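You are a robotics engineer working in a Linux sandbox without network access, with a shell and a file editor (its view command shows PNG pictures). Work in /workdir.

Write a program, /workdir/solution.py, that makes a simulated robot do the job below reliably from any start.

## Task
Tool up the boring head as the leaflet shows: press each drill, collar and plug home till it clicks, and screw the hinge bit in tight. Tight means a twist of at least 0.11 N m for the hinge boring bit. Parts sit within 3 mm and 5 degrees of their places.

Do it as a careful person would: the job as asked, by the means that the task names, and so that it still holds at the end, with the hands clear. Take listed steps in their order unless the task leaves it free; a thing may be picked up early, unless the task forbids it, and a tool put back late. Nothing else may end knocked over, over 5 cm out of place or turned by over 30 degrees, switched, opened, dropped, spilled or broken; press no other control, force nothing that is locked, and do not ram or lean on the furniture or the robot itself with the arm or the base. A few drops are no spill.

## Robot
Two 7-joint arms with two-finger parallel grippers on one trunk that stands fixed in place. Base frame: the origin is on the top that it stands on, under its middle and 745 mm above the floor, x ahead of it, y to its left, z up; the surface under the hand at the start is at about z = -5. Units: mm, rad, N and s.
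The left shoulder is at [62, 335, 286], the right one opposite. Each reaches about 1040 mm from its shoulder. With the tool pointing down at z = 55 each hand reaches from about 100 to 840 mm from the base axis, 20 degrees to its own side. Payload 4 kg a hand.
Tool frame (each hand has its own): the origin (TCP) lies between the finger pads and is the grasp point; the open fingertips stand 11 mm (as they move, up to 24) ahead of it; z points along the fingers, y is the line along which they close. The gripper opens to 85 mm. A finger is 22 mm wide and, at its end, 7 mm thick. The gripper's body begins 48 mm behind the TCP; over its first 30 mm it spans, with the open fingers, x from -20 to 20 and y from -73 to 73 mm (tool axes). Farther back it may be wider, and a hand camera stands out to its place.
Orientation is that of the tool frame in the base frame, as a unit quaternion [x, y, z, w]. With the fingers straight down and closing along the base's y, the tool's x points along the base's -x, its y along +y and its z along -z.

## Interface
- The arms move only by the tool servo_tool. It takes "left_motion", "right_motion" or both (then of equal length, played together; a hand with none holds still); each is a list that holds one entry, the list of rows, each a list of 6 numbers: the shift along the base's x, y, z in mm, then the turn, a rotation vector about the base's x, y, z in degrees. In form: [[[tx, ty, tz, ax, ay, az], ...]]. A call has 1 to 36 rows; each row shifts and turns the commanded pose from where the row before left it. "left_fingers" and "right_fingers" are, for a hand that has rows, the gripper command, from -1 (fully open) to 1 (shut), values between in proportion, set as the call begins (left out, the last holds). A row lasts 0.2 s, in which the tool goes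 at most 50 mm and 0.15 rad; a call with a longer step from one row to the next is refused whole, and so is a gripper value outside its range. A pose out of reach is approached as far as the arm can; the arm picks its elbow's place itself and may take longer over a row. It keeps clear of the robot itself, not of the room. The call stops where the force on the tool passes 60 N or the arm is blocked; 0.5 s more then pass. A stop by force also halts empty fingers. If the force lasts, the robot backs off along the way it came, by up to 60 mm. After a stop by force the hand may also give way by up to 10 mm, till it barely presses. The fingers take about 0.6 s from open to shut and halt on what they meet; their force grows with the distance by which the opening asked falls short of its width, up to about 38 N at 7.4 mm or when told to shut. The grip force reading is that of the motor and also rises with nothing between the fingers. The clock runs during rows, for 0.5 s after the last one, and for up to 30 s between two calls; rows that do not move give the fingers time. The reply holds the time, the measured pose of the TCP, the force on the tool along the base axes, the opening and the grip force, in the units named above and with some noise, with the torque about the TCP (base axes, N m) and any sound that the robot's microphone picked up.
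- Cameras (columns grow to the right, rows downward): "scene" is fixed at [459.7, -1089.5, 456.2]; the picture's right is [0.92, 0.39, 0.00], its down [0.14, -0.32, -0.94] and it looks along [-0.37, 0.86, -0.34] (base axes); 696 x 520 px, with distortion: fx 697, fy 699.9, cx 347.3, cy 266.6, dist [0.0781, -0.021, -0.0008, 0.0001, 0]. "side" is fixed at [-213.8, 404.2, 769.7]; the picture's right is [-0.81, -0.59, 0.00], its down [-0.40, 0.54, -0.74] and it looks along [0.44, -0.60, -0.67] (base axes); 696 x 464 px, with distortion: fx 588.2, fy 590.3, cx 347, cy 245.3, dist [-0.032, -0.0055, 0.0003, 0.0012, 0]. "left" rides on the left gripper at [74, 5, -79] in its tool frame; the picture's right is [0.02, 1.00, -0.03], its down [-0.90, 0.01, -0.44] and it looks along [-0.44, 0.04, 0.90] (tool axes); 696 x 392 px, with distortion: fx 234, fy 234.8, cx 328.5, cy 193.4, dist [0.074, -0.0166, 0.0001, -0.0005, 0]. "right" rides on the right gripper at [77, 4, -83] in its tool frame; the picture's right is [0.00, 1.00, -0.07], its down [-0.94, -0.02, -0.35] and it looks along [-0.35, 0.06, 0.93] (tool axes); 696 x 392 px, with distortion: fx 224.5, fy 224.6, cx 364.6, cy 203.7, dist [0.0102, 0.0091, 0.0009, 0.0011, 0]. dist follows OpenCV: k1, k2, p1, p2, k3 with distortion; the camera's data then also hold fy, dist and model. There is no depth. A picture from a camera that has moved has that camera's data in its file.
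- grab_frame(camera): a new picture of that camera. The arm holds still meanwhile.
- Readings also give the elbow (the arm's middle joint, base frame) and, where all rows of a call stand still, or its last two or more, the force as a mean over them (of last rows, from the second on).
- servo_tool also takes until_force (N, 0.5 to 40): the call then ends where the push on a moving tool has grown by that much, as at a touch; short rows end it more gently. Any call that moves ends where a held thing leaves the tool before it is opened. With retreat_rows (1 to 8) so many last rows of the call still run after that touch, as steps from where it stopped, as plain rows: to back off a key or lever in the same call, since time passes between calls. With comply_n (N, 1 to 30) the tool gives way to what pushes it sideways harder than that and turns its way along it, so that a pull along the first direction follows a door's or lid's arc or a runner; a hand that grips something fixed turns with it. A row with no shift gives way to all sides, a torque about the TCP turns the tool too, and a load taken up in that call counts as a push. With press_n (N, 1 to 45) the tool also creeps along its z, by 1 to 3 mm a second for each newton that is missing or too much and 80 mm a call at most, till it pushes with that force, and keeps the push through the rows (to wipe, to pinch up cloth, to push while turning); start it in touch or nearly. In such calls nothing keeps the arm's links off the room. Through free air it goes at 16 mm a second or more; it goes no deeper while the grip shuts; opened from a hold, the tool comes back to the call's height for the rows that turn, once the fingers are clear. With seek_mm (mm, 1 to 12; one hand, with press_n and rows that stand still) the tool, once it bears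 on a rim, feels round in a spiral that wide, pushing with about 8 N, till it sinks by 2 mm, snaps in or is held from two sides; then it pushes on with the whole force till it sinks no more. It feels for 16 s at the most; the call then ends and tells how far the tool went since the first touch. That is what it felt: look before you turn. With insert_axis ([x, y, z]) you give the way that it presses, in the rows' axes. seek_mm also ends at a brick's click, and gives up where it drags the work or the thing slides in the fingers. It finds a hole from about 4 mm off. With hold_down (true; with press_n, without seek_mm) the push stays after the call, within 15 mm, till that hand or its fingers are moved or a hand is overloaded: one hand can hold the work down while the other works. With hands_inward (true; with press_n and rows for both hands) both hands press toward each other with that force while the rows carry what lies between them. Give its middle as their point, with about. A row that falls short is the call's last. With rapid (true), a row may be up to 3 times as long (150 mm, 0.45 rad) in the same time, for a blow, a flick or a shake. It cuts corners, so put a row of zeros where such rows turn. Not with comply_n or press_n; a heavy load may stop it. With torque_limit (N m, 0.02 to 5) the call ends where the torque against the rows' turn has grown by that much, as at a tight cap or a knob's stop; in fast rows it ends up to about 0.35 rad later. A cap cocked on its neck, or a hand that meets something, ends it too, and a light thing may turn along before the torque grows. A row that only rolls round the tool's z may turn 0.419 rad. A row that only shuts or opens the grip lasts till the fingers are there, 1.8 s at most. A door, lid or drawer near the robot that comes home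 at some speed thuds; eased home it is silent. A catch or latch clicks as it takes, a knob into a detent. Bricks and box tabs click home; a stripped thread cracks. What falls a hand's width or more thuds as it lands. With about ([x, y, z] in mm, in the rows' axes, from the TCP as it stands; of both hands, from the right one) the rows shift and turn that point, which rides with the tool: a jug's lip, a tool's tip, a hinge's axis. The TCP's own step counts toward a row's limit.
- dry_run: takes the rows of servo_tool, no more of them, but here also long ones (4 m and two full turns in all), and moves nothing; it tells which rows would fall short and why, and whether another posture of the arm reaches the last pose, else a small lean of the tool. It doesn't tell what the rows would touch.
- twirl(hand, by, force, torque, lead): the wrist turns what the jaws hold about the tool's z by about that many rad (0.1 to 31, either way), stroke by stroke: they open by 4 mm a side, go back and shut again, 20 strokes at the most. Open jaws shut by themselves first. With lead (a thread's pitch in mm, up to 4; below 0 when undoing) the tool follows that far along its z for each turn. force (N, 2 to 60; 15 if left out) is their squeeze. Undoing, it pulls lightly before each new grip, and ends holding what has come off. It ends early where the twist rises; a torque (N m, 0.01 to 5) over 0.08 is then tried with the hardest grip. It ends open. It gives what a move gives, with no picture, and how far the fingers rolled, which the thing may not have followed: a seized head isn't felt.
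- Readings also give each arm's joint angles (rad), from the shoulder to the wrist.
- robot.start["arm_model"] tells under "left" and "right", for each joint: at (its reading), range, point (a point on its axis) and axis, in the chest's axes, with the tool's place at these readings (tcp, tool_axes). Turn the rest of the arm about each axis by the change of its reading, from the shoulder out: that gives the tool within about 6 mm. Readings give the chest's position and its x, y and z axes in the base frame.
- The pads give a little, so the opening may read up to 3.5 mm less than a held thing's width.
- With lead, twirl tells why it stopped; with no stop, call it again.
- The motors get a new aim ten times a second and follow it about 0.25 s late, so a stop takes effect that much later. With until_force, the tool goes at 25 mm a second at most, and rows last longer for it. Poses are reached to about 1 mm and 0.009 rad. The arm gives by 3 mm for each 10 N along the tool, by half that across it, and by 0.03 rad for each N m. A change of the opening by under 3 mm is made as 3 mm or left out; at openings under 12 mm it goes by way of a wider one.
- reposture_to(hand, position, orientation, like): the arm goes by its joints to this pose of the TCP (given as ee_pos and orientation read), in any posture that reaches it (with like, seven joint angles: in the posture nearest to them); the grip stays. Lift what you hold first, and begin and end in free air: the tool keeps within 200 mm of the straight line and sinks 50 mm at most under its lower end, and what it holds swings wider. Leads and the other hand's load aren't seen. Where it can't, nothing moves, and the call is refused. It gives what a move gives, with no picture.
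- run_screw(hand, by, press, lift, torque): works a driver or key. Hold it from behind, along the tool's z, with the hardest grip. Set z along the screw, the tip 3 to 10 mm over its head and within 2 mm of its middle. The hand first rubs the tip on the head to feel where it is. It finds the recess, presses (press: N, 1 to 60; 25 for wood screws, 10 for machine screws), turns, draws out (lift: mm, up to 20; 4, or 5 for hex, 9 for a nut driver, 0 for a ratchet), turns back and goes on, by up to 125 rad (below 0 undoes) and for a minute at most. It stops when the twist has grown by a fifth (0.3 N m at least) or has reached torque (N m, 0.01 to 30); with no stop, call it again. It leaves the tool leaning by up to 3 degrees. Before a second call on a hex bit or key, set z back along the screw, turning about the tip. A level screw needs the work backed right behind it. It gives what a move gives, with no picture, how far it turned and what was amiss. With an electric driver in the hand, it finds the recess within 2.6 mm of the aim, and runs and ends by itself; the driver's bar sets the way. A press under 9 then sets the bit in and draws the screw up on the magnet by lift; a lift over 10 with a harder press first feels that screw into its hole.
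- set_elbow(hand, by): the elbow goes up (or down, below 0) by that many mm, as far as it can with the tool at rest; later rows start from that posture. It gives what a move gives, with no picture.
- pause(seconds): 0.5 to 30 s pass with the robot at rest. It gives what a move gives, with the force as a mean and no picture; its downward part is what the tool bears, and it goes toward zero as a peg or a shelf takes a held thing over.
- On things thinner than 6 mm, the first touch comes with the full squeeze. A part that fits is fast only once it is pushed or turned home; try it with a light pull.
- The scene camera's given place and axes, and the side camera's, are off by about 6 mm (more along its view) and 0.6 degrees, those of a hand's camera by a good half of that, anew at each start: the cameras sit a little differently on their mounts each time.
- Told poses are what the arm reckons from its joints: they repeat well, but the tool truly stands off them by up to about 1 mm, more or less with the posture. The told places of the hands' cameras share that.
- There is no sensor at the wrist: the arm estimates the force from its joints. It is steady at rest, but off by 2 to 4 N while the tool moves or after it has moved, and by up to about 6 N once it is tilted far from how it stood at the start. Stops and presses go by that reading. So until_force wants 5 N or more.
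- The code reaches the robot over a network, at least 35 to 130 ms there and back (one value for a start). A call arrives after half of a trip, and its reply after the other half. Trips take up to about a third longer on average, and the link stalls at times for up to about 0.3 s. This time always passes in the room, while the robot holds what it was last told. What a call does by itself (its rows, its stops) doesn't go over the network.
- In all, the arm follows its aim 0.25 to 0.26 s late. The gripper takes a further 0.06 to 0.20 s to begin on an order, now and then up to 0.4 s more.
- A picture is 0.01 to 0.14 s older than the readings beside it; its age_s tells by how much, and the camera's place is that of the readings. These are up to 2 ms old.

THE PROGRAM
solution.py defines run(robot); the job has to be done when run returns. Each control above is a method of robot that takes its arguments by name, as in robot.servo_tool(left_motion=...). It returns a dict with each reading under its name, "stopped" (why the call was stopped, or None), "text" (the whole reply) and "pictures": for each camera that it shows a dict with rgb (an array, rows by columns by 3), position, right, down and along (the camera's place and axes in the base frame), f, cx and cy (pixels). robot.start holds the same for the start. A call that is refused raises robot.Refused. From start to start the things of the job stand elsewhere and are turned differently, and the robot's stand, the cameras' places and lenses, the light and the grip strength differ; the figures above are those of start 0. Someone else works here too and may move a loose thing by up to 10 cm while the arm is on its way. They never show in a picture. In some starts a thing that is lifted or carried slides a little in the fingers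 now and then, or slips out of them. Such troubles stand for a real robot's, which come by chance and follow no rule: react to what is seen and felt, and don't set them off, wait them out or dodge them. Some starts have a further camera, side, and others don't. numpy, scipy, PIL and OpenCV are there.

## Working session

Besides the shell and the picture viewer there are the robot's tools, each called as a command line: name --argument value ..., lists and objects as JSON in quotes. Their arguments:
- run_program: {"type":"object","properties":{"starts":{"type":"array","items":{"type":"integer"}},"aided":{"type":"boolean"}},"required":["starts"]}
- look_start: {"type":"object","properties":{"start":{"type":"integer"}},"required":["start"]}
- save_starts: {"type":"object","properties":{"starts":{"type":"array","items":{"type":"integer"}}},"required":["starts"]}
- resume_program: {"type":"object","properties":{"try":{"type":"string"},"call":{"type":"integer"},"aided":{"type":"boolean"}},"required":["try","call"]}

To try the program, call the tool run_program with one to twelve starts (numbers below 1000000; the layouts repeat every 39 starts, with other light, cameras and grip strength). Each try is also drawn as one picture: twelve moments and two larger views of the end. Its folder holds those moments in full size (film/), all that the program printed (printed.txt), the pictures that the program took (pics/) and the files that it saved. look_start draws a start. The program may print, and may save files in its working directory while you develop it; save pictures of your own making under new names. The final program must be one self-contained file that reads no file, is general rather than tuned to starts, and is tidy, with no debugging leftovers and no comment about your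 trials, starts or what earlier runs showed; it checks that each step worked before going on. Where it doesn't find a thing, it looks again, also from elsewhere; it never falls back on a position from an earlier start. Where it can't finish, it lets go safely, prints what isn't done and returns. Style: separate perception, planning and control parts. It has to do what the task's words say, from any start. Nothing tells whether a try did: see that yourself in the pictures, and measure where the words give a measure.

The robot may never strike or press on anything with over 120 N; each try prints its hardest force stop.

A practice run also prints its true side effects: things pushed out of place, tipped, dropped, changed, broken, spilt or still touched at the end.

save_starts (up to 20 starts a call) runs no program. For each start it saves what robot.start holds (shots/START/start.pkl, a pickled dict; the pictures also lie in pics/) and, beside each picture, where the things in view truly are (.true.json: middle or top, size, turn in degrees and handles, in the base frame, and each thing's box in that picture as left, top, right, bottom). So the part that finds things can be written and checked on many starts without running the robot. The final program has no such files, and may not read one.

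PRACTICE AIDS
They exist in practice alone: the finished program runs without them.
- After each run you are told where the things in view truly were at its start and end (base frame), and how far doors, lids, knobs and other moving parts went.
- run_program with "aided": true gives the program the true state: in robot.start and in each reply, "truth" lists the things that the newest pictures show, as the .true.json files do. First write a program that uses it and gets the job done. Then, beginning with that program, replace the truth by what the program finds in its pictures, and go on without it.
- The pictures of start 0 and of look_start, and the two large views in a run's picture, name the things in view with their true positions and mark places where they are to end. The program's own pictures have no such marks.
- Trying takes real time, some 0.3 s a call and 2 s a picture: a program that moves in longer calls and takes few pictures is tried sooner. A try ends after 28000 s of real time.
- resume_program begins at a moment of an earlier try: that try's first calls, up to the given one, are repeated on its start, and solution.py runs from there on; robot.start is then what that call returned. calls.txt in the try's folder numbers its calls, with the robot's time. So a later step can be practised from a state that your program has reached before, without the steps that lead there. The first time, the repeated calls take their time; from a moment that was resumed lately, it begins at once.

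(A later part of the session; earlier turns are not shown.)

```bash
cd /workdir && ls -la . src dev && wc -l src/* && cat dev/build.sh && cat dev/tail.py
```

```text
.:
total 140
drwxr-xr-x 10 agent agent   4096 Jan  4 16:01 .
drwxr-xr-x 22 root  root    4096 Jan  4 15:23 ..
drwxr-xr-x  2 agent agent   4096 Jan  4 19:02 __pycache__
drwxr-xr-x  2 agent agent   4096 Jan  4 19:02 dev
drwxr-xr-x  2 agent agent   4096 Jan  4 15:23 pics
drwxr-xr-x 53 agent agent   4096 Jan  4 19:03 runs
drwxr-xr-x 53 agent agent   4096 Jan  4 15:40 shots
-rw-r--r--  1 agent agent 101396 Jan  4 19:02 solution.py
drwxr-xr-x  2 agent agent   4096 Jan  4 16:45 src
drwxr-xr-x  3 agent agent   4096 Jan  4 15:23 start0
drwxr-xr-x  2 agent agent   4096 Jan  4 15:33 view

dev:
total 241608
drwxr-xr-x  2 agent agent      4096 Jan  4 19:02 .
drwxr-xr-x 10 agent agent      4096 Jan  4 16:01 ..
-rw-r--r--  1 agent agent      1281 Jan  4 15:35 base0.py
-rw-r--r--  1 agent agent       139 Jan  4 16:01 build.sh
-rw-r--r--  1 agent agent      2211 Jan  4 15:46 cam.py
-rw-r--r--  1 agent agent      1102 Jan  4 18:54 col.py
-rw-r--r--  1 agent agent       388 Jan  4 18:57 ed.py
-rw-r--r--  1 agent agent      2125 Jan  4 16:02 fake0.py
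-rw-r--r--  1 agent agent 239914846 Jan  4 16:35 fits.pkl
-rw-r--r--  1 agent agent      1039 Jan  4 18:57 inh.py
-rw-r--r--  1 agent agent       333 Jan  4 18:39 l.sh
-rw-r--r--  1 agent agent       847 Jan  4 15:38 leaf0.py
-rw-r--r--  1 agent agent      4190 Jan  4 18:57 lib.py
-rw-r--r--  1 agent agent       668 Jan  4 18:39 rel.py
-rw-r--r--  1 agent agent       387 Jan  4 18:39 s.sh
-rw-r--r--  1 agent agent   7370520 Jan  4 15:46 s2.pkl
-rw-r--r--  1 agent agent       815 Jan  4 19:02 slid.py
-rw-r--r--  1 agent agent       932 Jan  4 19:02 slid2.py
-rw-r--r--  1 agent agent       610 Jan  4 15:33 summ.py
-rw-r--r--  1 agent agent       622 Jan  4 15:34 summ2.py
-rw-r--r--  1 agent agent      1162 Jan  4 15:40 summ3.py
-rw-r--r--  1 agent agent      1525 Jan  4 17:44 t.py
-rw-r--r--  1 agent agent      3211 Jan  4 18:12 tail.py
-rw-r--r--  1 agent agent       634 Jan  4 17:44 trace.py
-rw-r--r--  1 agent agent      4644 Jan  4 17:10 world.py
-rw-r--r--  1 agent agent      1391 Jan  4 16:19 x_collect.py
-rw-r--r--  1 agent agent       609 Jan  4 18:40 x_rel.py
-rw-r--r--  1 agent agent       423 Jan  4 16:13 x_room.py
-rw-r--r--  1 agent agent       908 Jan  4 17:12 x_sub.py

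src:
total 116
drwxr-xr-x  2 agent agent  4096 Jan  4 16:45 .
drwxr-xr-x 10 agent agent  4096 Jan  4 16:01 ..
-rw-r--r--  1 agent agent  3355 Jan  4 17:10 a_common.py
-rw-r--r--  1 agent agent 15442 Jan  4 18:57 b_percept.py
-rw-r--r--  1 agent agent 20296 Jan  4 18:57 c_parts.py
-rw-r--r--  1 agent agent  4843 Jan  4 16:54 d_kin.py
-rw-r--r--  1 agent agent 10755 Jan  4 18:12 e_plan.py
-rw-r--r--  1 agent agent 14540 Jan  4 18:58 f_moves.py
-rw-r--r--  1 agent agent  7968 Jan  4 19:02 g_control.py
-rw-r--r--  1 agent agent 13208 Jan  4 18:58 h_job.py
-rw-r--r--  1 agent agent  7778 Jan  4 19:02 i_fit.py
  110 src/a_common.py
  325 src/b_percept.py
  393 src/c_parts.py
  101 src/d_kin.py
  210 src/e_plan.py
  283 src/f_moves.py
  186 src/g_control.py
  248 src/h_job.py
  166 src/i_fit.py
 2022 total
cd /workdir; cat src/*.py > solution.py
if [ "$1" != final ]; then cat dev/tail.py $@ >> solution.py; fi
python3 -m py_compile solution.py


# ---- development harness ----
import json as _json, time as _time, sys as _sys, pickle as _pickle, builtins as _bi
_log = open('log.txt', 'w', buffering=1)
_meta = open('views.jsonl', 'w', buffering=1)
np.set_printoptions(suppress=True, precision=2, linewidth=200)
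def dbg(*a): _bi.print('#', *a, file=_log)
def print(*a):
    _bi.print('!!', *a, file=_log)
    if str(a[0]).startswith('Stopped'): _bi.print(str(a[0])[:200])
_state = {'n': 0, 'truth': {}, 't0': _time.time()}
_call = Rig.call
def _logged(self, control, **k):
    h = k.get('hand') or k.get('camera') or ('left' if 'left_motion' in k else 'right')
    if h not in ('left', 'right'): h = 'left'
    a = {x: (np.round(np.sum(v[0], axis=0), 1).tolist() + [len(v[0])] if x.endswith('motion') else np.round(v, 2).tolist() if not isinstance(v, (str, bool)) else v) for x, v in k.items() if x not in ('hand', 'orientation', 'camera')}
    try:
        r = _call(self, control, **k)
    except Setback as e:
        _bi.print('REFUSED', control, h, a, e, file=_log); raise
    _state['n'] += 1
    if 'truth' in r: _state['truth'] = r['truth']
    g = self.reading
    if control == 'grab_frame':
        _meta.write(_json.dumps({'n': _state['n'], 'hand': k['camera'], 'p': g[h + '_ee_pos'], 'q': g[h + '_orientation'], 'open': g[h + '_opening'], 'truth': r.get('truth'), 'joints': {x: g[x + '_joint angles'] for x in ('left', 'right')}}) + '\n')
        _state['v'] = _state.get('v', -1) + 1
        _bi.print(_state['n'], 'LOOK', h, 'view', _state['v'], file=_log); return r
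    extra = {x: v for x, v in r.items() if not x.startswith(('left_', 'right_', 'chest', 'truth', 'text', 'pictures', 'time', 'left joints', 'right joints')) and v is not None}
    arm = self.arms[h]
    for x in list(extra):
        if x.startswith('stopped ') : del extra[x]
    if 'stopped' in extra: extra['stopped'] = extra['stopped'].split(': ', 1)[-1][:70]
    if arm.hold and r.get('truth'):
        c = arm.pose.world(arm.hold.part.centre); t = min(r['truth'], key=lambda t: norm(np.array(t.get('centre', [9999] * 3)) - c))
        extra['slid'] = np.round((np.array(t.get('centre', [0] * 3)) - c) @ arm.pose.R).astype(int).tolist(), int(t.get('tilt', 0) - np.degrees(angle_between(arm.pose.R @ arm.hold.part.axis, UP)))
    if 'like' in a: extra['dq'] = round(float(np.abs(np.array(a.pop('like')) - g[h + '_joint angles']).max()), 2); a.pop('position'); extra['q'] = np.round(g[h + '_joint angles'], 2).tolist()
    _bi.print(_state['n'], f"{g['time_s']:.0f}s/{_time.time() - _state['t0']:.0f}", control[:5], h[0], ' '.join(f"{x.replace(h + '_', '')[:7]}={v}" for x, v in a.items()).replace('.0,', ',').replace(', ', ','), '->', g[h + '_ee_pos'], 'F', g[h + '_force'], 'T', g[h + '_wrist_torque'][2], 'o', g[h + '_opening'], extra or '', file=_log)
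    if 'seek_mm' in k or control == 'twirl' or _state.get('verbose'): _bi.print('   TEXT', ' | '.join(l for l in r['text'].split('\n') if not l.startswith(('left_', 'right_', 'chest', 'time_s')))[:400], file=_log)
    return r
Rig.call = _logged

_run = run
def run(robot):
    import traceback
    try: _run(robot)
    except Exception:
        _bi.print(traceback.format_exc(), file=_log); raise
    dbg('END')
```

```bash
cd /workdir && cat src/a_common.py src/b_percept.py
```

```text
"""Tools up a boring head: drills, blanking plugs, countersink collars and a hinge bit.

Units are mm, rad, N and s; everything is in the robot's base frame unless said otherwise.
The file has four parts: perception, planning, control, and the job that ties them together.
"""
from dataclasses import dataclass, replace
from functools import lru_cache
from itertools import islice, product

import cv2
import numpy as np
from scipy import ndimage
from scipy.optimize import least_squares
from scipy.spatial.transform import Rotation

UP = np.array([0.0, 0.0, 1.0])


class Setback(Exception):
    """A step did not work out; the job may look again and retry."""


def unit(v):
    v = np.asarray(v, float)
    return v / np.maximum(np.linalg.norm(v, axis=-1, keepdims=True), 1e-12)


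def norm(v):
    return np.linalg.norm(v, axis=-1)


def turn(rotvec):
    return Rotation.from_rotvec(rotvec).as_matrix()


def rotvec_of(matrix):
    return Rotation.from_matrix(matrix).as_rotvec()


def heading(angle):
    return np.array([np.cos(angle), np.sin(angle), 0.0])


def angle_between(a, b):
    return float(np.arccos(np.clip(unit(a) @ unit(b), -1.0, 1.0)))


def swing(a, b):
    """The shortest rotation that takes direction a to direction b."""
    return turn(unit(np.cross(a, b)) * angle_between(a, b))


def axes_about(z):
    """Some right-handed axes (as columns) whose third is z."""
    x = unit(np.cross([0.0, 1.0, 0.0] if abs(z[2]) > 0.7 else UP, z))
    return np.column_stack([x, np.cross(z, x), z])


@dataclass
class Pose:
    """A rigid frame: its origin p and its axes R (as columns)."""
    p: np.ndarray
    R: np.ndarray

    def world(self, local):
        return np.asarray(local, float) @ self.R.T + self.p

    def local(self, world):
        return (np.asarray(world, float) - self.p) @ self.R

    def shifted(self, by):
        return Pose(self.p + by, self.R)

    def turned(self, rotation, about):
        return Pose(about + rotation @ (self.p - about), rotation @ self.R)


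@dataclass
class Solid:
    """A box, or a cylinder about its own z, given by its middle's pose and its half sizes."""
    pose: Pose
    half: np.ndarray
    round: bool = False

    @staticmethod
    def box(frame, low, high):
        low, high = np.asarray(low, float), np.asarray(high, float)
        return Solid(Pose(frame.world((low + high) / 2), frame.R), (high - low) / 2)

    @staticmethod
    def rod(a, b, radius):
        a, b = np.asarray(a, float), np.asarray(b, float)
        half = np.array([radius, radius, norm(b - a) / 2])
        return Solid(Pose((a + b) / 2, axes_about(unit(b - a))), half, True)

    def entry(self, origin, rays):
        """At what multiple of each ray from the origin it enters the solid (inf if it misses)."""
        o, d = self.pose.local(origin), rays @ self.pose.R + 1e-12
        ends = np.stack([(-self.half - o) / d, (self.half - o) / d])
        near, far = ends.min(axis=0).max(axis=-1), ends.max(axis=0).min(axis=-1)
        if self.round:
            a, b = (d[..., :2] ** 2).sum(-1), d[..., :2] @ o[:2]
            root = np.sqrt(np.maximum(b * b - a * (o[:2] @ o[:2] - self.half[0] ** 2), 0))
            near, far = np.maximum(near, (-b - root) / a), np.minimum(far, (root - b) / a)
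        return np.where((near < far) & (near > 0), near, np.inf)


BASE = Pose(np.zeros(3), np.eye(3))


# ======================================================================================
# Perception
# ======================================================================================

class Camera:
    """What is learnt about one hand camera: the error of its seat on the hand (a shift in mm and
    a turn in mrad, in camera axes), and its colour cast."""

    def __init__(self):
        self.mount, self.cast = np.zeros(6), np.zeros(3, np.float32)


class View:
    """A hand camera's picture, with the pose and opening of that hand."""

    def __init__(self, picture, camera, tool, opening):
        self.camera, self.tool, self.opening = camera, tool, opening
        self.rgb = np.ascontiguousarray(picture["rgb"])
        axes = np.column_stack([picture["right"], picture["down"], picture["along"]])
        self.told = Pose(np.array(picture["position"], float), Rotation.from_matrix(axes).as_matrix())
        self.focal = np.array([picture["f"], picture.get("fy", picture["f"])], float)
        self.centre = np.array([picture["cx"], picture["cy"]], float)
        self.dist = np.array(picture.get("dist", np.zeros(5)), float)
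        self.size = np.array(self.rgb.shape[1::-1])
        self._pose = None, None

    def mounted(self, mount):
        return Pose(self.told.world(mount[:3]), self.told.R @ turn(mount[3:] / 1000))

    @property
    def pose(self):
        if self._pose[0] is not self.camera.mount:
            self._pose = self.camera.mount, self.mounted(self.camera.mount)
        return self._pose[1]

    def _distort(self, xy):
        k1, k2, p1, p2, k3 = self.dist
        x, y = xy[..., 0], xy[..., 1]
        r2 = np.minimum(x * x + y * y, 4.0)
        gain = 1 + r2 * (k1 + r2 * (k2 + r2 * k3))
        return np.stack([x * gain + 2 * p1 * x * y + p2 * (r2 + 2 * x * x),
                         y * gain + 2 * p2 * x * y + p1 * (r2 + 2 * y * y)], axis=-1)

    def project(self, points, pose=None):
        c = (pose or self.pose).local(points)
        xy = np.clip(c[..., :2] / np.maximum(c[..., 2:], 1e-3), -5, 5)
        return self._distort(xy) * self.focal + self.centre

    def rays(self, pixels):
        """Unit directions of the lines of sight through pixels."""
        seen = (np.asarray(pixels, float) - self.centre) / self.focal
        xy = seen.copy()
        for _ in range(12):
            xy += 0.8 * (seen - self._distort(xy))
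        return unit(np.concatenate([xy, np.ones_like(xy[..., :1])], axis=-1)) @ self.pose.R.T

    def on_level(self, pixels, z):
        rays = self.rays(pixels)
        return self.pose.p + rays * (z - self.pose.p[2]) / np.minimum(rays[..., 2:], -1e-3)

    def sample(self, points, image=None):
        """The picture's values (or those of an image made from it) at points in space."""
        image = self.rgb.astype(np.float32) if image is None else image
        pixels = self.project(points).astype(np.float32)
        flat = pixels.reshape(-1, 2)
        padded = np.resize(flat, (len(flat) // 512 + 1, 512, 2))
        values = cv2.remap(image, padded, None, cv2.INTER_LINEAR, borderMode=cv2.BORDER_REPLICATE)
        values = values.reshape(-1, *image.shape[2:])[:len(flat)]
        return values.reshape(pixels.shape[:-1] + image.shape[2:])

    def own_fingers(self):
        tip, gap = fingertip_reach(self.opening), self.opening / 2
        solids = [Solid.box(self.tool, [-21, -75, -100], [21, 75, -47])]
        for side in (-1, 1):
            for x, inner, outer, back, front in ((11.5, -0.3, 8, 38, -0.5), (9, 7, 14, 38, 5),
                                                 (20, 0, 35, 75, 37), (20, -gap / 2, 35, 75, 52)):
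                y = sorted([side * (gap + inner), side * (gap + outer)])
                solids.append(Solid.box(self.tool, [-x, y[0], tip - back], [x, y[1], tip - front]))
        return solids

    def sees(self, points, solids=(), border=3):
        """Which points are in the picture, and hidden neither by the fingers nor by solids."""
        pixels = self.project(points)
        seen = ((pixels > border) & (pixels < self.size - 1 - border)).all(axis=-1)
        rays = (points - self.pose.p)[seen]
        free = np.ones(len(rays), bool)
        for solid in [*self.own_fingers(), *solids]:
            to_middle = solid.pose.p - self.pose.p
            near = norm(np.cross(rays, to_middle)) < norm(solid.half) * norm(rays)
            free[near] &= solid.entry(self.pose.p, rays[near]) >= 1
        seen[seen] = free
        return seen


def grid(xs, ys, z=0.0):
    x, y = np.meshgrid(xs, ys)
    return np.stack([x, y, np.full(x.shape, float(z))], axis=-1)


def peaks(score, least, apart):
    """Rows and columns of the local maxima of a map, best first."""
    found = np.argwhere((score >= ndimage.maximum_filter(score, apart)) & (score > least))
    return found[np.argsort(-score[tuple(found.T)])]


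def fine_peak(score):
    """Column and row of a map's maximum, between the cells, and its value."""
    row, column = np.add(np.unravel_index(score[1:-1, 1:-1].argmax(), np.subtract(score.shape, 2)), 1)

    def offset(a, b, c):
        return float(np.clip((c - a) / max(4 * b - 2 * a - 2 * c, 1e-9), -1, 1))
    place = [column + offset(*score[row, column - 1:column + 2]),
             row + offset(*score[row - 1:row + 2, column])]
    return np.array(place), float(score[row, column])


@dataclass
class Head:
    """The boring head. Its frame lies mid-row on the chucks' tops, with x toward the hinge
    spindle; `scale` is the size of the whole kit against the drawing."""
    frame: Pose
    scale: float

    SOCKETS = np.array([[32.0 * i - 154, 0, 0] for i in range(9)] + [[154.0, 0, 0]])
    HEIGHT = 92.0

    @staticmethod
    def from_vector(x):
        return Head(Pose(np.array(x[:3]), turn(UP * x[3])), float(x[4]))

    def vector(self):
        return np.array([*self.frame.p, self.yaw, self.scale])

    @property
    def yaw(self):
        return float(np.arctan2(self.frame.R[1, 0], self.frame.R[0, 0]))

    @property
    def sockets(self):
        return self.frame.world(self.SOCKETS * self.scale)

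    @property
    def bench_z(self):
        return self.frame.p[2] - self.HEIGHT * self.scale

    def solids(self):
        s = self.scale
        solids = [Solid.box(self.frame, np.multiply([-199, -49, -92], s), np.multiply([199, 49, -86], s)),
                  Solid.box(self.frame, np.multiply([-177, -35, -86], s), np.multiply([177, 35, -24], s))]
        for socket, radius in zip(self.sockets, [11] * 9 + [15]):
            solids.append(Solid.rod(socket - 24 * s * UP, socket, radius * s))
        return solids


def find_head(view, bench_z):
    """A rough head from one view: the row of ten dark holes in light rims. None if not seen."""
    step = 1.5
    level = bench_z + 0.96 * Head.HEIGHT
    reach = np.arange(-450, 450, step)
    points = grid(view.pose.p[0] + reach, view.pose.p[1] + reach, level)
    shade = np.log(view.sample(points).min(axis=-1) + 15)
    pits = cv2.GaussianBlur(shade, (0, 0), 5.0 / step) - cv2.GaussianBlur(shade, (0, 0), 2.6 / step)
    pits[~view.sees(points)] = -1
    cells = peaks(pits, 0.03, 9)[:120]
    a, b = (cells[i.ravel()] for i in np.indices((len(cells), len(cells))))
    keep = np.abs(norm(b - a) * step / 128 - 0.96) < 0.13
    a, b = a[keep], b[keep]
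    best, row = 0.04, None
    for first in range(5 if len(a) else 0):
        share = (Head.SOCKETS[:, 0] - Head.SOCKETS[first, 0]) / 128
        share = np.concatenate([share, share[:9] + 0.07, share[:9] - 0.07])
        at = a[:, None] + share[:, None] * (b - a)[:, None]
        value = ndimage.map_coordinates(pits, at.transpose(2, 0, 1), order=1, cval=-1)
        score = np.sort(value[:, :10], axis=1)[:, :5].mean(axis=1) - np.maximum(value[:, 10:], 0).mean(axis=1)
        if score.max() > best:
            best, row = score.max(), at[score.argmax(), :10]
    if row is None:
        return None
    first, last = points[0, 0] + np.column_stack([row[[0, -1], ::-1] * step, [0, 0]])
    along = last - first
    return Head.from_vector([*(first + last) / 2, np.arctan2(along[1], along[0]), norm(along) / 308])


def find_hole(view, guess, radius, search, least=0.7):
    """The middle of a dark round hole that lies level near `guess`, or None."""
    step = 0.25
    n, m = int(1.75 * radius / step), int(search / step)
    span = np.arange(-n - m, n + m + 1) * step
    shade = view.sample(guess + grid(span, span)).mean(axis=-1)
    distance = norm(grid(span[m:-m], span[m:-m]))
    pixel = norm(guess - view.pose.p) / view.focal[0]
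    pattern = np.tanh((distance - radius) / pixel).astype(np.float32)
    mask = ((distance < 1.75 * radius) & (distance > radius - 4 * pixel)).astype(np.float32)
    score = cv2.matchTemplate(shade, pattern, cv2.TM_CCOEFF_NORMED, mask=mask)
    place, quality = fine_peak(np.nan_to_num(score, posinf=0, neginf=0))
    if quality < least or np.abs(place - m).max() > m - 1:
        return None
    return guess + np.append((place - m) * step, 0)


def sight_sockets(view, head, search):
    """The numbers and pixels of the empty sockets that a view shows clearly."""
    sockets = head.sockets
    rims = sockets[:, None] + 11 * np.array([heading(a) for a in np.arange(6) * np.pi / 3])
    clear = view.sees(rims).all(axis=1) & (unit(view.pose.p - sockets)[:, 2] > 0.55)
    found = {i: find_hole(view, sockets[i], 5.4 * head.scale, search) for i in np.flatnonzero(clear)}
    numbers = [i for i, place in found.items() if place is not None]
    return np.array(numbers, int), view.project(np.reshape([found[i] for i in numbers], (-1, 3)))


def calibrate(views, head):
    """Fits the head and the cameras' seats to the sockets seen from many sides. Gives the head
    and the remaining error in pixels."""
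    cameras = list(dict.fromkeys(view.camera for view in views))
    end = 5 + 6 * len(cameras)
    error = np.inf
    for search in (14, 5, 3):
        sightings = [(view, *sight_sockets(view, head, search)) for view in views]
        sightings = [s for s in sightings if len(s[1]) >= 3]
        if not sightings:
            break

        def misses(x):
            sockets = Head.from_vector(x).sockets
            seats = dict(zip(cameras, x[5:end].reshape(-1, 6)))
            return np.concatenate([
                (view.project(sockets[numbers] + sway, view.mounted(seats[view.camera])) - pixels).ravel()
                for (view, numbers, pixels), sway in zip(sightings, x[end:].reshape(-1, 3))])

        def residuals(x):
            return np.concatenate([misses(x) / 0.25, x[5:end] / np.resize([4, 4, 4, 8, 8, 8], end - 5), x[end:] / 0.3])

        start = np.concatenate([head.vector(), *(camera.mount for camera in cameras), np.zeros(3 * len(sightings))])
        x = least_squares(residuals, start, loss="soft_l1", f_scale=2.0, x_scale="jac").x
        head, error = Head.from_vector(x), float(np.median(np.abs(misses(x))))
        for camera, seat in zip(cameras, x[5:end].reshape(-1, 6)):
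            camera.mount = seat
    return head, error


def tones(rgb):
    """Log brightness, red against blue, and green against both."""
    mix = np.float32([[1 / 3, 1.2, -0.9], [1 / 3, 0, 1.8], [1 / 3, -1.2, -0.9]])
    return np.log(np.float32(rgb) + 10) @ mix


def balance_colours(views, head):
    """Takes each camera's colour cast from the head's grey top plate."""
    plate = head.frame.world(grid(range(-160, 161, 8), [-27, -22, 22, 27], -24).reshape(-1, 3) * head.scale)
    for camera in {view.camera for view in views}:
        greys = np.vstack([tones(view.sample(plate))[view.sees(plate + UP, head.solids())]
                           for view in views if view.camera is camera])
        if len(greys):
            camera.cast[1:] = np.median(greys, axis=0)[1:]


@dataclass
class Leaflet:
    """The leaflet on its easel. Its frame lies mid-way along the lower edge, with x to the reader's
    right and y up the sheet; the sheet measures 400 by 285 times `scale`."""
    frame: Pose
    scale: float

    SLOPE = np.radians(60)
    DRAWINGS = ((-183, -73, 178, 206, 1.0), (-54, 54, 149, 175, 0.5), (73, 182, 154, 180, 0.5),
                (-54, 54, 44, 73, 1.0), (70, 186, 46, 75, 0.9), (-140, -119, 68, 88, 0.8),
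                (-190, -10, 260, 280, 0.5), (68, 186, 115, 129, 0.45))

    @staticmethod
    def at(x, bench_z):
        axes = turn(UP * x[2]) @ turn([Leaflet.SLOPE, 0, 0])
        return Leaflet(Pose(np.array([x[0], x[1], bench_z + 6]), axes), float(x[3]))

    def solids(self):
        w, h = 200 * self.scale + 4, 285 * self.scale + 4
        foot = Pose(self.frame.p, self.frame.R @ turn([-self.SLOPE, 0, 0]))
        return [Solid.box(self.frame, [-w, -8, -12], [w, h, 4]),
                Solid.box(foot, [-w, 0.3 * h, -8], [w, 0.66 * h, 0.5 * h])]


def find_leaflet(views, head):
    """Fits the sheet, with its dark drawings, to the views. None if it is not there."""
    pattern = np.full((405, 520), 0.45, np.float32)
    pattern[60:345, 60:460] = 1
    for left, right, low, high, dark in Leaflet.DRAWINGS:
        pattern[60 + low:60 + high, 260 + left:260 + right] = 1 - dark
    shades, masks = [], []
    for view in views:
        pixels = grid(np.arange(0, view.size[0], 4), np.arange(0, view.size[1], 4))[..., :2]
        mask = view.sees(view.pose.p + 200 * view.rays(pixels)).astype(np.float32)
        masks.append(cv2.erode(cv2.resize(mask, tuple(view.size)), np.ones((13, 13))))
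        shades.append(np.log(view.rgb.min(axis=-1).astype(np.float32) + 25))

    def scorer(blur, step):
        spots = grid(np.arange(-230, 231, step), np.arange(-30, 280, step)).reshape(-1, 3)
        expected = cv2.GaussianBlur(pattern, (0, 0), blur)[60 + spots[:, 1].astype(int), 260 + spots[:, 0].astype(int)]
        images = [np.dstack([cv2.GaussianBlur(s * m, (0, 0), blur * 0.6)
                             / (cv2.GaussianBlur(m, (0, 0), blur * 0.6) + 1e-4), m]) for s, m in zip(shades, masks)]

        def score(xs):
            points = np.array([Leaflet.at(x, head.bench_z).frame.world(spots * x[3]) for x in xs])
            total = weights = 0
            for view, image in zip(views, images):
                value, weight = np.moveaxis(view.sample(points, image), -1, 0)
                share = weight.mean(axis=1)
                weight = weight / (weight.sum(axis=1, keepdims=True) + 1e-6)
                a, b = (v - (weight * v).sum(axis=1, keepdims=True) for v in (value, expected))
                spread = np.sqrt((weight * a * a).sum(axis=1) * (weight * b * b).sum(axis=1) + 1e-5)
                total, weights = total + share * (weight * a * b).sum(axis=1) / spread, weights + share
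            return total / (weights + 0.1)
        return score

    xs = np.array([[*head.frame.world([u, v, 0])[:2], head.yaw + yaw, 1.07] for u in range(-240, 241, 20)
                   for v in range(60, 300, 14) for yaw in np.radians(range(-28, 29, 7))])
    rng = np.random.default_rng(0)
    for blur, step, keep in ((12, 14, 40), (7, 9, 12), (4, 7, 6), (2, 6, 4)):
        score = scorer(blur, step)
        for _ in range(5):
            values = np.concatenate([score(part) for part in np.array_split(xs, len(xs) // 200 + 1)])
            best = xs[np.argsort(-values)[:keep]]
            tries = np.repeat(best, 120 // keep, axis=0)
            xs = np.vstack([best, tries + rng.normal(size=tries.shape) * blur * [0.6, 0.6, 0.004, 0.003]])
    return Leaflet.at(xs[0], head.bench_z) if values.max() > 0.5 else None
```

```bash
cd /workdir && cat src/c_parts.py
```

```text
class Shape:
    """A turned part as sections (from z, to z, radius, radius, material) along its axis;
    z = 0 is the face that it sits on once it is fitted."""
    ANGLES = np.radians(np.arange(0, 181, 5))

    def __init__(self, sections, scale):
        self.sections = np.array([s[:4] for s in sections], float) * scale
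        self.materials = [s[4] for s in sections]
        self.bore = 4.4 * scale if self.materials[0] == "brass" else 0.0
        self.foot, self.top = self.sections[0, 0], self.sections[-1, 1]
        self.middle = (self.foot + self.top) / 2
        self.corners = np.column_stack([self.sections[:, :2].ravel(), self.sections[:, 2:].ravel()])
        self.radius = self.corners[:, 1].max()
        self._trace_edges()

    def radius_at(self, z):
        return np.interp(z, *self.corners.T, 0, 0)

    def lying(self):
        """The slope of the axis and the height of the middle when the part lies on a flat top."""
        zs = np.linspace(self.foot, self.top, 200)
        balance = np.average(zs, weights=self.radius_at(zs) ** 2)
        slopes = np.radians(np.arange(-25, 26))[:, None]
        z, r = self.corners.T
        slope = slopes[(r * np.cos(slopes) - (z - balance) * np.sin(slopes)).max(axis=1).argmin(), 0]
        return slope, (r * np.cos(slope) - (z - self.middle) * np.sin(slope)).max()

    def _trace_edges(self):
        """Points and tangents of all edges, and how much each shows from each angle to the axis."""
        points, tangents = [], []
        for z0, z1, r0, r1 in self.sections:
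            count = int((z1 - z0) / 2.5) + 1
            for share in (np.arange(count) + 0.5) / count:
                points += [[side * (r0 + share * (r1 - r0)), 0, z0 + share * (z1 - z0)] for side in (-1, 1)]
                tangents += [np.array([side * (r1 - r0), 0, z1 - z0]) / count for side in (-1, 1)]
        rings = [(z, self.radius_at([z - 0.01, z + 0.01]).max()) for z in np.unique(self.sections[:, :2])]
        for z, r in rings + [(self.foot, self.bore)] * bool(self.bore):
            count = 2 * int(r) + 2
            for angle in (np.arange(count) + 0.5) * 2 * np.pi / count:
                points.append(r * heading(angle) + z * UP)
                tangents.append(heading(angle + np.pi / 2) * 2 * np.pi * r / count)
        points, tangents = np.array(points), np.array(tangents)
        codes = np.array([self.materials.index(m) + 1 for m in self.materials])
        depths = np.arange(self.top - self.foot, self.foot - self.top, -0.5)
        weights = []
        for angle in self.ANGLES:
            toward = np.array([0, np.sin(angle), np.cos(angle)])
            across = np.cross(tangents, toward)
            probes = (points + [[[-0.5]], [[0.5]]] * unit(across))[:, :, None] + depths[:, None] * toward
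            inside = np.hypot(probes[..., 0], probes[..., 1]) < self.radius_at(probes[..., 2])
            first, hit = inside.argmax(axis=2), inside.any(axis=2)
            x, y, z = np.moveaxis(np.take_along_axis(probes, first[..., None, None], axis=2)[:, :, 0], -1, 0)
            seen = hit * (np.hypot(x, y) >= self.bore) * codes[np.searchsorted(self.sections[:-1, 1], z)]
            hidden = (hit & (depths[first] > 1.0)).all(axis=0)
            weights.append(norm(across) * ~hidden * np.where(seen[0] != seen[1], 1.0, 0.3))
        self.points, self.tangents, self.weights = (np.float32(a) for a in (points, unit(tangents), weights))


def drill_sections(flute, colour):
    return [(-18, 0, 5, 5, "steel"), (0, 4, 7.5, 7.5, "steel"), (4, 16, 8, 8, colour),
            (16, 20, 7.5, 7.5, "steel"), (20, 62, flute, flute, colour)]


SECTIONS = {
    "thick black drill": drill_sections(4.0, "black"), "thin black drill": drill_sections(2.5, "black"),
    "thick orange drill": drill_sections(4.0, "orange"), "thin orange drill": drill_sections(2.5, "orange"),
    "plug": [(-11.5, 0, 5, 5, "blue"), (0, 14.5, 10, 10, "blue")],
    "collar": [(0, 11.5, 10, 10, "brass"), (11.5, 19, 10, 4.8, "brass")],
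    "hinge bit": [(-9, 0, 4.6, 4.6, "steel"), (0, 25, 9, 9, "steel"), (25, 39.5, 17.3, 17.3, "black")]}
WARMTH = {"blue": (-9, -0.25), "black": (-0.45, 0.6), "brass": (0.4, 9), "orange": (0.6, 9)}


@dataclass(eq=False)
class Part:
    """A part with the place of its seating face and the direction of its axis."""
    name: str
    shape: Shape
    p: np.ndarray
    axis: np.ndarray
    score: float = 0.0

    @property
    def centre(self):
        return self.at(self.shape.middle)

    def at(self, z):
        return self.p + z * self.axis

    def vector(self):
        return np.concatenate([self.centre, self.axis])

    @property
    def upright(self):
        return self.axis[2] > 0.97

    def in_frame(self, frame):
        return replace(self, p=frame.local(self.p), axis=self.axis @ frame.R)

    def carried_by(self, frame):
        return replace(self, p=frame.world(self.p), axis=frame.R @ self.axis)

    def solids(self):
        return [Solid.rod(self.at(z0), self.at(z1), max(r0, r1)) for z0, z1, r0, r1 in self.shape.sections]


class Patch:
    """The piece of a view around one place, as a field of edges. Each edge is stored by twice
    its angle, so that it does not matter which of its sides is the darker one."""

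    def __init__(self, view, centre, half, solids):
        self.eye = Pose(view.pose.p, axes_about(unit(centre - view.pose.p)))
        distance = norm(centre - view.pose.p)
        self.step = 0.6 * distance / view.focal[0]
        self.zoom, self.n = distance / self.step, 2 * int(half / self.step / 2)
        span = np.arange(-self.n, self.n + 1) * self.step
        points = self.eye.world(grid(span, span, distance))
        self.tones = cv2.GaussianBlur(tones(view.sample(points)) - view.camera.cast, (0, 0), 1.1)
        clear = view.sees(points[::2, ::2], border=2).astype(np.float32)
        self.clear = cv2.erode(cv2.resize(clear, points.shape[:2]), np.ones((5, 5)))
        self.solids = [s for s in solids if (s.entry(self.eye.p, points[::8, ::8] - self.eye.p) < 1 + 25 / distance).any()]
        depth = np.full(clear.shape, 9.0)
        for solid in self.solids:
            depth = np.minimum(depth, solid.entry(self.eye.p, points[::2, ::2] - self.eye.p))
        self.depth = cv2.erode(cv2.resize(np.float32(depth * distance), points.shape[:2]), np.ones((3, 3)))
        gy, gx = np.gradient(self.tones, axis=(0, 1))
        energy = (gx * gx + gy * gy).sum(axis=-1)
        floor = 5 * np.median(energy) + 1e-4
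        strength = self.clear / (0.5 * energy + cv2.GaussianBlur(energy, (0, 0), 3.0) + floor)
        self.edges = np.dstack([(gy * gy - gx * gx).sum(axis=-1), -2 * (gx * gy).sum(axis=-1)]) * strength[..., None]
        self.spread(0)

    def spread(self, blur):
        edges = cv2.GaussianBlur(self.edges, (0, 0), blur / self.step) if blur else self.edges
        self.field = np.float32(np.dstack([edges, self.clear, self.depth]))

    def read(self, image, local):
        pixels = np.float32(local[..., :2] * (self.zoom / local[..., 2:]) + self.n)
        return cv2.remap(image, pixels, None, cv2.INTER_LINEAR)

    def support(self, local, tangents):
        """How well edges run along the tangents at the points (in eye axes), and which are in sight."""
        a, b, clear, depth = np.moveaxis(self.read(self.field, local), -1, 0)
        x, y = tangents[..., 0], tangents[..., 1]
        front = local[..., 2] < depth + 2
        return front * (a * (x * x - y * y) + 2 * b * x * y) / (x * x + y * y + 1e-6), front * clear

    def frames(self, shape, xs):
        """The origins and axes, in eye axes, of a shape at poses xs, each with its y toward the eye."""
        centre, axis = self.eye.local(xs[:, :3]), xs[:, 3:] @ self.eye.R
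        side = unit(np.cross(axis, centre) + 1e-9)
        axes = np.stack([side, np.cross(axis, side), axis], axis=1)
        angle = np.arccos(np.clip(-(axis * unit(centre)).sum(axis=1), -1, 1))
        return np.float32(centre - shape.middle * axis)[:, None], np.float32(axes), angle

    def outline(self, shape, xs):
        """The supported and the visible length of a shape's edges at poses xs (middle and axis)."""
        origin, axes, angle = self.frames(shape, xs)
        weights = shape.weights[np.rint(angle / shape.ANGLES[1]).astype(int)]
        value, seen = self.support(origin + shape.points @ axes, shape.tangents @ axes)
        return (weights * value).sum(axis=1), (weights * seen).sum(axis=1)


def climb(patches, score, xs, freedom, blurs, tidy=lambda xs: xs):
    """A random search for the best-scoring vector, on ever sharper edges."""
    rng = np.random.default_rng(0)
    for blur in blurs:
        for patch in patches:
            patch.spread(blur)
        keep = 3 + int(6 * blur)
        for size in np.array([1.0, 0.7, 0.5, 0.35] + [0.2, 0.12, 0.08] * (blur == 0)) * (0.6 + blur):
            best = xs[np.argsort(-score(xs))[:keep]]
            tries = np.repeat(best, 90 // len(best), axis=0)
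            xs = np.vstack([best, tidy(tries + rng.normal(size=tries.shape) * freedom * size)])
    values = score(xs)
    return xs[values.argmax()], float(values.max())


FREE, LEVEL, UPRIGHT = np.ones(6), np.array([1, 1, 0, 1, 1, 0]), np.array([1, 1, 0, 0, 0, 0])


def outline_score(patches, shape, xs):
    found, seen = np.sum([patch.outline(shape, xs) for patch in patches], axis=0)
    return found / (seen + 15.0 * len(patches))


def fit_part(patches, name, shape, seeds, freedom, blurs=(2.2, 1.0, 0)):
    """The pose near the seeds at which a part's outline lies best on the edges."""
    def tidy(xs):
        axes = unit(xs[:, 3:]) if freedom[5] else np.hstack([unit(xs[:, 3:5]) * np.sqrt(1 - xs[:, 5:] ** 2), xs[:, 5:]])
        return np.hstack([xs[:, :3], axes])

    lever = np.repeat([1, 2 / (shape.top - shape.foot)], 3)
    x, score = climb(patches, lambda xs: outline_score(patches, shape, xs), np.reshape(seeds, (-1, 6)),
                     freedom * lever, blurs, tidy)
    return Part(name, shape, x[:3] - shape.middle * x[3:], x[3:], score)


def patches_at(views, centre, half, solids, most=5):
    """Patches from the views that show a place best and from different sides."""
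    probes = centre + 8 * np.array([heading(a) for a in np.arange(5) * 1.257])
    merits = np.array([view.sees(probes, solids, 8).mean() ** 2 * view.focal[0] / norm(view.pose.p - centre) for view in views])
    sides = unit([view.pose.p - centre for view in views])
    patches = []
    while len(patches) < most and merits.max() > 0.15:
        best = merits.argmax()
        patches.append(Patch(views[best], centre, half, solids))
        merits *= np.clip(0.5 + norm(sides - sides[best]), 0, 1)
        merits[best] = 0
    return patches


def colours_agree(patches, part):
    """Whether the main material of a part has the colour that it should have, and is darker than its
    surroundings if it is black."""
    shape = part.shape
    main = np.argmax(shape.sections[:, 2] * 100 + shape.sections[:, 1] - shape.sections[:, 0])
    z0, z1, radius, _ = shape.sections[main]
    radius *= 0.7 if len(set(shape.materials)) == 1 else 1
    spots = np.float32([radius * heading(a) + z * UP for a in np.radians(range(45, 136, 15))
                        for z in np.linspace(z0, z1, 5)[1:-1]])
    warmth, contrast = [], []
    for patch in patches:
        origin, axes, _ = patch.frames(shape, part.vector()[None])
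        tone = np.median(patch.read(patch.tones, origin + spots @ axes)[0], axis=0)
        warmth.append(tone[1])
        contrast.append(tone[0] - np.percentile(patch.tones[..., 0], 70))
    low, high = WARMTH[shape.materials[main]]
    part.note = np.median(warmth), np.median(contrast)
    return low < np.median(warmth) < high and (shape.materials[main] != "black" or np.median(contrast) < -0.05)


def surface_below(points, solids):
    """The places on top of the solids that lie under points, and the numbers of those solids."""
    points = np.array(points, float)
    level, number = np.full(points.shape[:-1], -999.0), np.zeros(points.shape[:-1], int)
    for i, solid in enumerate(solids):
        if abs(solid.pose.R[2, 2]) > 0.999:
            local = np.abs(solid.pose.local(points)[..., :2])
            over = norm(local) < solid.half[0] if solid.round else (local < solid.half[:2]).all(axis=-1)
            over &= solid.pose.p[2] + solid.half[2] > level
            level, number = np.where(over, solid.pose.p[2] + solid.half[2], level), np.where(over, i, number)
    points[..., 2] = level
    return points, number


def find_in_hole(patches, name, shape, hole, _):
    return fit_part(patches, name, shape, [*(hole + shape.middle * UP), *UP], 0.5 * UPRIGHT, (0,))


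def find_resting(patches, name, shape, spot, solids):
    """The likeliest way in which this part lies, stands or leans near a spot."""
    length = shape.top - shape.foot
    reach = 4.5 * int(2 + length / 16)
    span = np.arange(-reach, reach + 1, 4.5)
    places = surface_below(spot + grid(span, span).reshape(-1, 3), solids)[0]
    slope, height = shape.lying()

    def seeds(heights, slopes, count):
        return [[*(place + h * UP), *(np.cos(s) * heading(a) + np.sin(s) * UP)] for place in places
                for h, s in zip(heights, slopes) for a in np.arange(count) * 2 * np.pi / count]

    def rests(part):
        rims = part.p + shape.points @ axes_about(part.axis).T
        gaps = np.sort(rims[:, 2] - surface_below(rims, solids)[0][:, 2])
        return gaps[3] > -2.0 and gaps[0] < 3.0

    fits = [fit_part(patches, name, shape, seeds([height], [slope], 12 + int(length / 3)), LEVEL)]
    for way, end in ((1, shape.foot), (-1, shape.top)):
        if shape.radius_at(end + 0.01 * way) > 7:
            fits.append(fit_part(patches, name, shape, seeds([length / 2], [way * np.pi / 2], 1), UPRIGHT))
    best = max(fits, key=lambda f: f.score - (not rests(f)))
    leaning = [best.vector()] + (seeds([height + 3, height + 8], [slope - 0.3, slope - 0.6], 24) if length > 30 else [])
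    free = fit_part(patches, name, shape, leaning, FREE)
    if free.score > best.score + 0.025 and angle_between(free.axis, best.axis) > 0.07 and rests(free):
        return free
    best.score *= rests(best)
    return best


def find_again(view, part, solids):
    """Where exactly a close view shows a known part; None if it is no longer there."""
    patches = [Patch(view, part.centre, 22 + part.shape.top - part.shape.middle, solids)]
    seeds = part.vector() + np.pad(grid(range(-6, 7, 3), range(-6, 7, 3)).reshape(-1, 3), ((0, 0), (0, 3)))
    found = fit_part(patches, part.name, part.shape, seeds, UPRIGHT if abs(part.axis[2]) > 0.97 else LEVEL)
    dbg('again', part.name, round(found.score, 2), found.centre - part.centre, np.degrees(angle_between(found.axis, part.axis)).round(1))
    if found.score < 0.25 or found.score < 0.45 and not colours_agree(patches, found):
        return None
    # A small error of height looks like a shift along the line of sight, so such a shift is not believed.
    sight = unit(found.centre - view.pose.p)
    back = np.clip((part.centre - found.centre) @ sight * sight[2], -1.5, 1.5) / sight[2]
    return replace(found, p=found.p + back * sight * [1, 1, 0])


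def find_in_hand(view, held):
    """Where a part (in the tool frame) has slid to between the pads: the part itself if it shows
    no clear change, None if it is not seen."""
    down = unit(view.tool.R[2] * [-1, 0, -1])
    ways = np.array([down, np.cross([0, 1, 0], down), [0, 1, 0]])
    pads, length = np.array([0.0, 0.0, 18.0]), held.shape.top - held.shape.foot
    patch = Patch(view, view.tool.world(held.centre + length / 8 * down), 22 + length / 2, [])

    def slid(xs):
        turns = turn(xs[:, 3:] * [0, 0.05, 0])
        return pads + turns @ (held.centre - pads) + xs[:, :3] @ ways, turns @ held.axis

    def score(xs):
        centre, axis = slid(xs)
        fit = outline_score([patch], held.shape, np.hstack([view.tool.world(centre), axis @ view.tool.R.T]))
        return fit - np.minimum(np.abs(xs), 8) @ [0.003, 0.012, 0.01, 0.008]

    freedom, play = np.array([1, 1, 0.4, 0.7]), np.array([2, 1.5, 1.2, 1.0])
    _, unmoved = climb([patch], score, np.zeros((1, 4)), freedom, (0.6, 0), lambda xs: np.clip(xs, -play, play))
    seeds = [[a, b, 0, c] for a in np.arange(-6, 0.7 * length, 2) for b in (-4, 0, 4) for c in range(-10, 11, 2)]
    x, best = climb([patch], score, np.array(seeds), freedom, (1.5, 0.6, 0))
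    dbg('in hand', held.name, round(unmoved, 2), round(best, 2), x)
    if best < max(unmoved + 0.08, 0.2):
        return held if unmoved > 0.2 else None
    (centre,), (axis,) = slid(x[None])
    return replace(held, p=centre - held.shape.middle * axis, axis=axis)


def identify(patches, shapes, fit):
    """The part that fits best and has the right colour, or None."""
    fits = [fit(name, shape) for name, shape in shapes.items()]
    fits = [part for part in fits if part.score > 0.3 and colours_agree(patches, part)]
    return max(fits, key=lambda part: part.score, default=None)


def odd_spots(views, area, solids, parts):
    """The places in an area (a grid of 2.5 mm) where the tops of the furniture look unlike
    their surroundings from all sides, the oddest first."""
    points, numbers = surface_below(area, solids)
    inner = (ndimage.minimum_filter(numbers, 3) == ndimage.maximum_filter(numbers, 3)) & (points[..., 2] < 100)
    total, weights = np.zeros((2, *numbers.shape), np.float32)
    for view in views:
        rays = view.pose.p - points
        merit = view.focal[0] * rays[..., 2] ** 2 / norm(rays) ** 3
        seen = inner & (merit > 0.12) & (rays[..., 2] > 0)
        seen[seen] = view.sees(points[seen] + UP, solids + parts, 6)
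        seen = ndimage.binary_erosion(seen | ~inner) & inner
        tone = tones(view.sample(points, cv2.GaussianBlur(view.rgb, (0, 0), 1.0)))
        for number, box in enumerate(ndimage.find_objects((numbers + 1) * seen)):
            if box:
                mine = seen[box] & (numbers[box] == number)
                usual = np.median(tone[box][mine], axis=0)
                for _ in range(2):
                    trust = np.float32(mine / (0.05 + norm(tone[box] - usual) ** 2))[..., None]
                    sums = cv2.blur(cv2.blur(np.dstack([tone[box] * trust, trust]), (19, 19)), (19, 19))
                    usual = sums[..., :3] / (sums[..., 3:] + 1e-6)
                total[box] += mine * merit[box] * np.minimum(norm((tone[box] - usual) * [0.5, 1, 1]), 0.6)
                weights[box] += mine * merit[box]
    oddness = cv2.GaussianBlur(total, (0, 0), 2.0) / (cv2.GaussianBlur(weights, (0, 0), 2.0) + 0.1)
    odd_spots.last = oddness, weights
    return points[tuple(peaks(oddness, 0.15, 9).T)]


@dataclass
class Tray:
    """One of the two blocks that the tools come in; its frame lies mid-way on its top."""
    frame: Pose
    scale: float

    @property
    def solid(self):
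        return Solid.box(self.frame, np.multiply([-85, -60, -26], self.scale), np.multiply([85, 60, 0], self.scale))

    @property
    def places(self):
        """Where it may have holes."""
        return self.frame.world(grid([-55, 0, 55], [-32, 32]).reshape(-1, 3) * self.scale)


def find_tray(views, head, side):
    """Fits the tray beyond one end of the head (side -1 or 1) by the edges of its top; None if not seen."""
    guess = head.frame.world([325 * side, 0, (26.5 - Head.HEIGHT) * head.scale])
    patches = patches_at(views, guess, 150, head.solids(), 6)
    rim = [([x, y, 0], [1, 0, 0]) for x in range(-80, 81, 8) for y in (-60, 60)]
    rim += [([x, y, 0], [0, 1, 0]) for x in (-85, 85) for y in range(-56, 57, 8)]
    points, tangents = np.moveaxis(np.array(rim) * head.scale, 1, 0)

    def score(xs):
        axes = turn(-xs[:, 3:] * UP)
        found, seen = np.sum([p.support(p.eye.local(xs[:, None, :3] + points @ axes), tangents @ axes @ p.eye.R)
                              for p in patches], axis=(0, 3))
        return found / (seen + 20)

    if not patches:
        return None
    seeds = [[*(guess + shift), head.yaw] for shift in grid(range(-30, 31, 3), range(-30, 31, 3)).reshape(-1, 3)]
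    x, quality = climb(patches, score, np.array(seeds), np.array([1, 1, 0, 0.01]), (2.0, 0.8, 0))
    return Tray(Pose(x[:3], turn(UP * x[3])), head.scale) if quality > 0.3 else None
```

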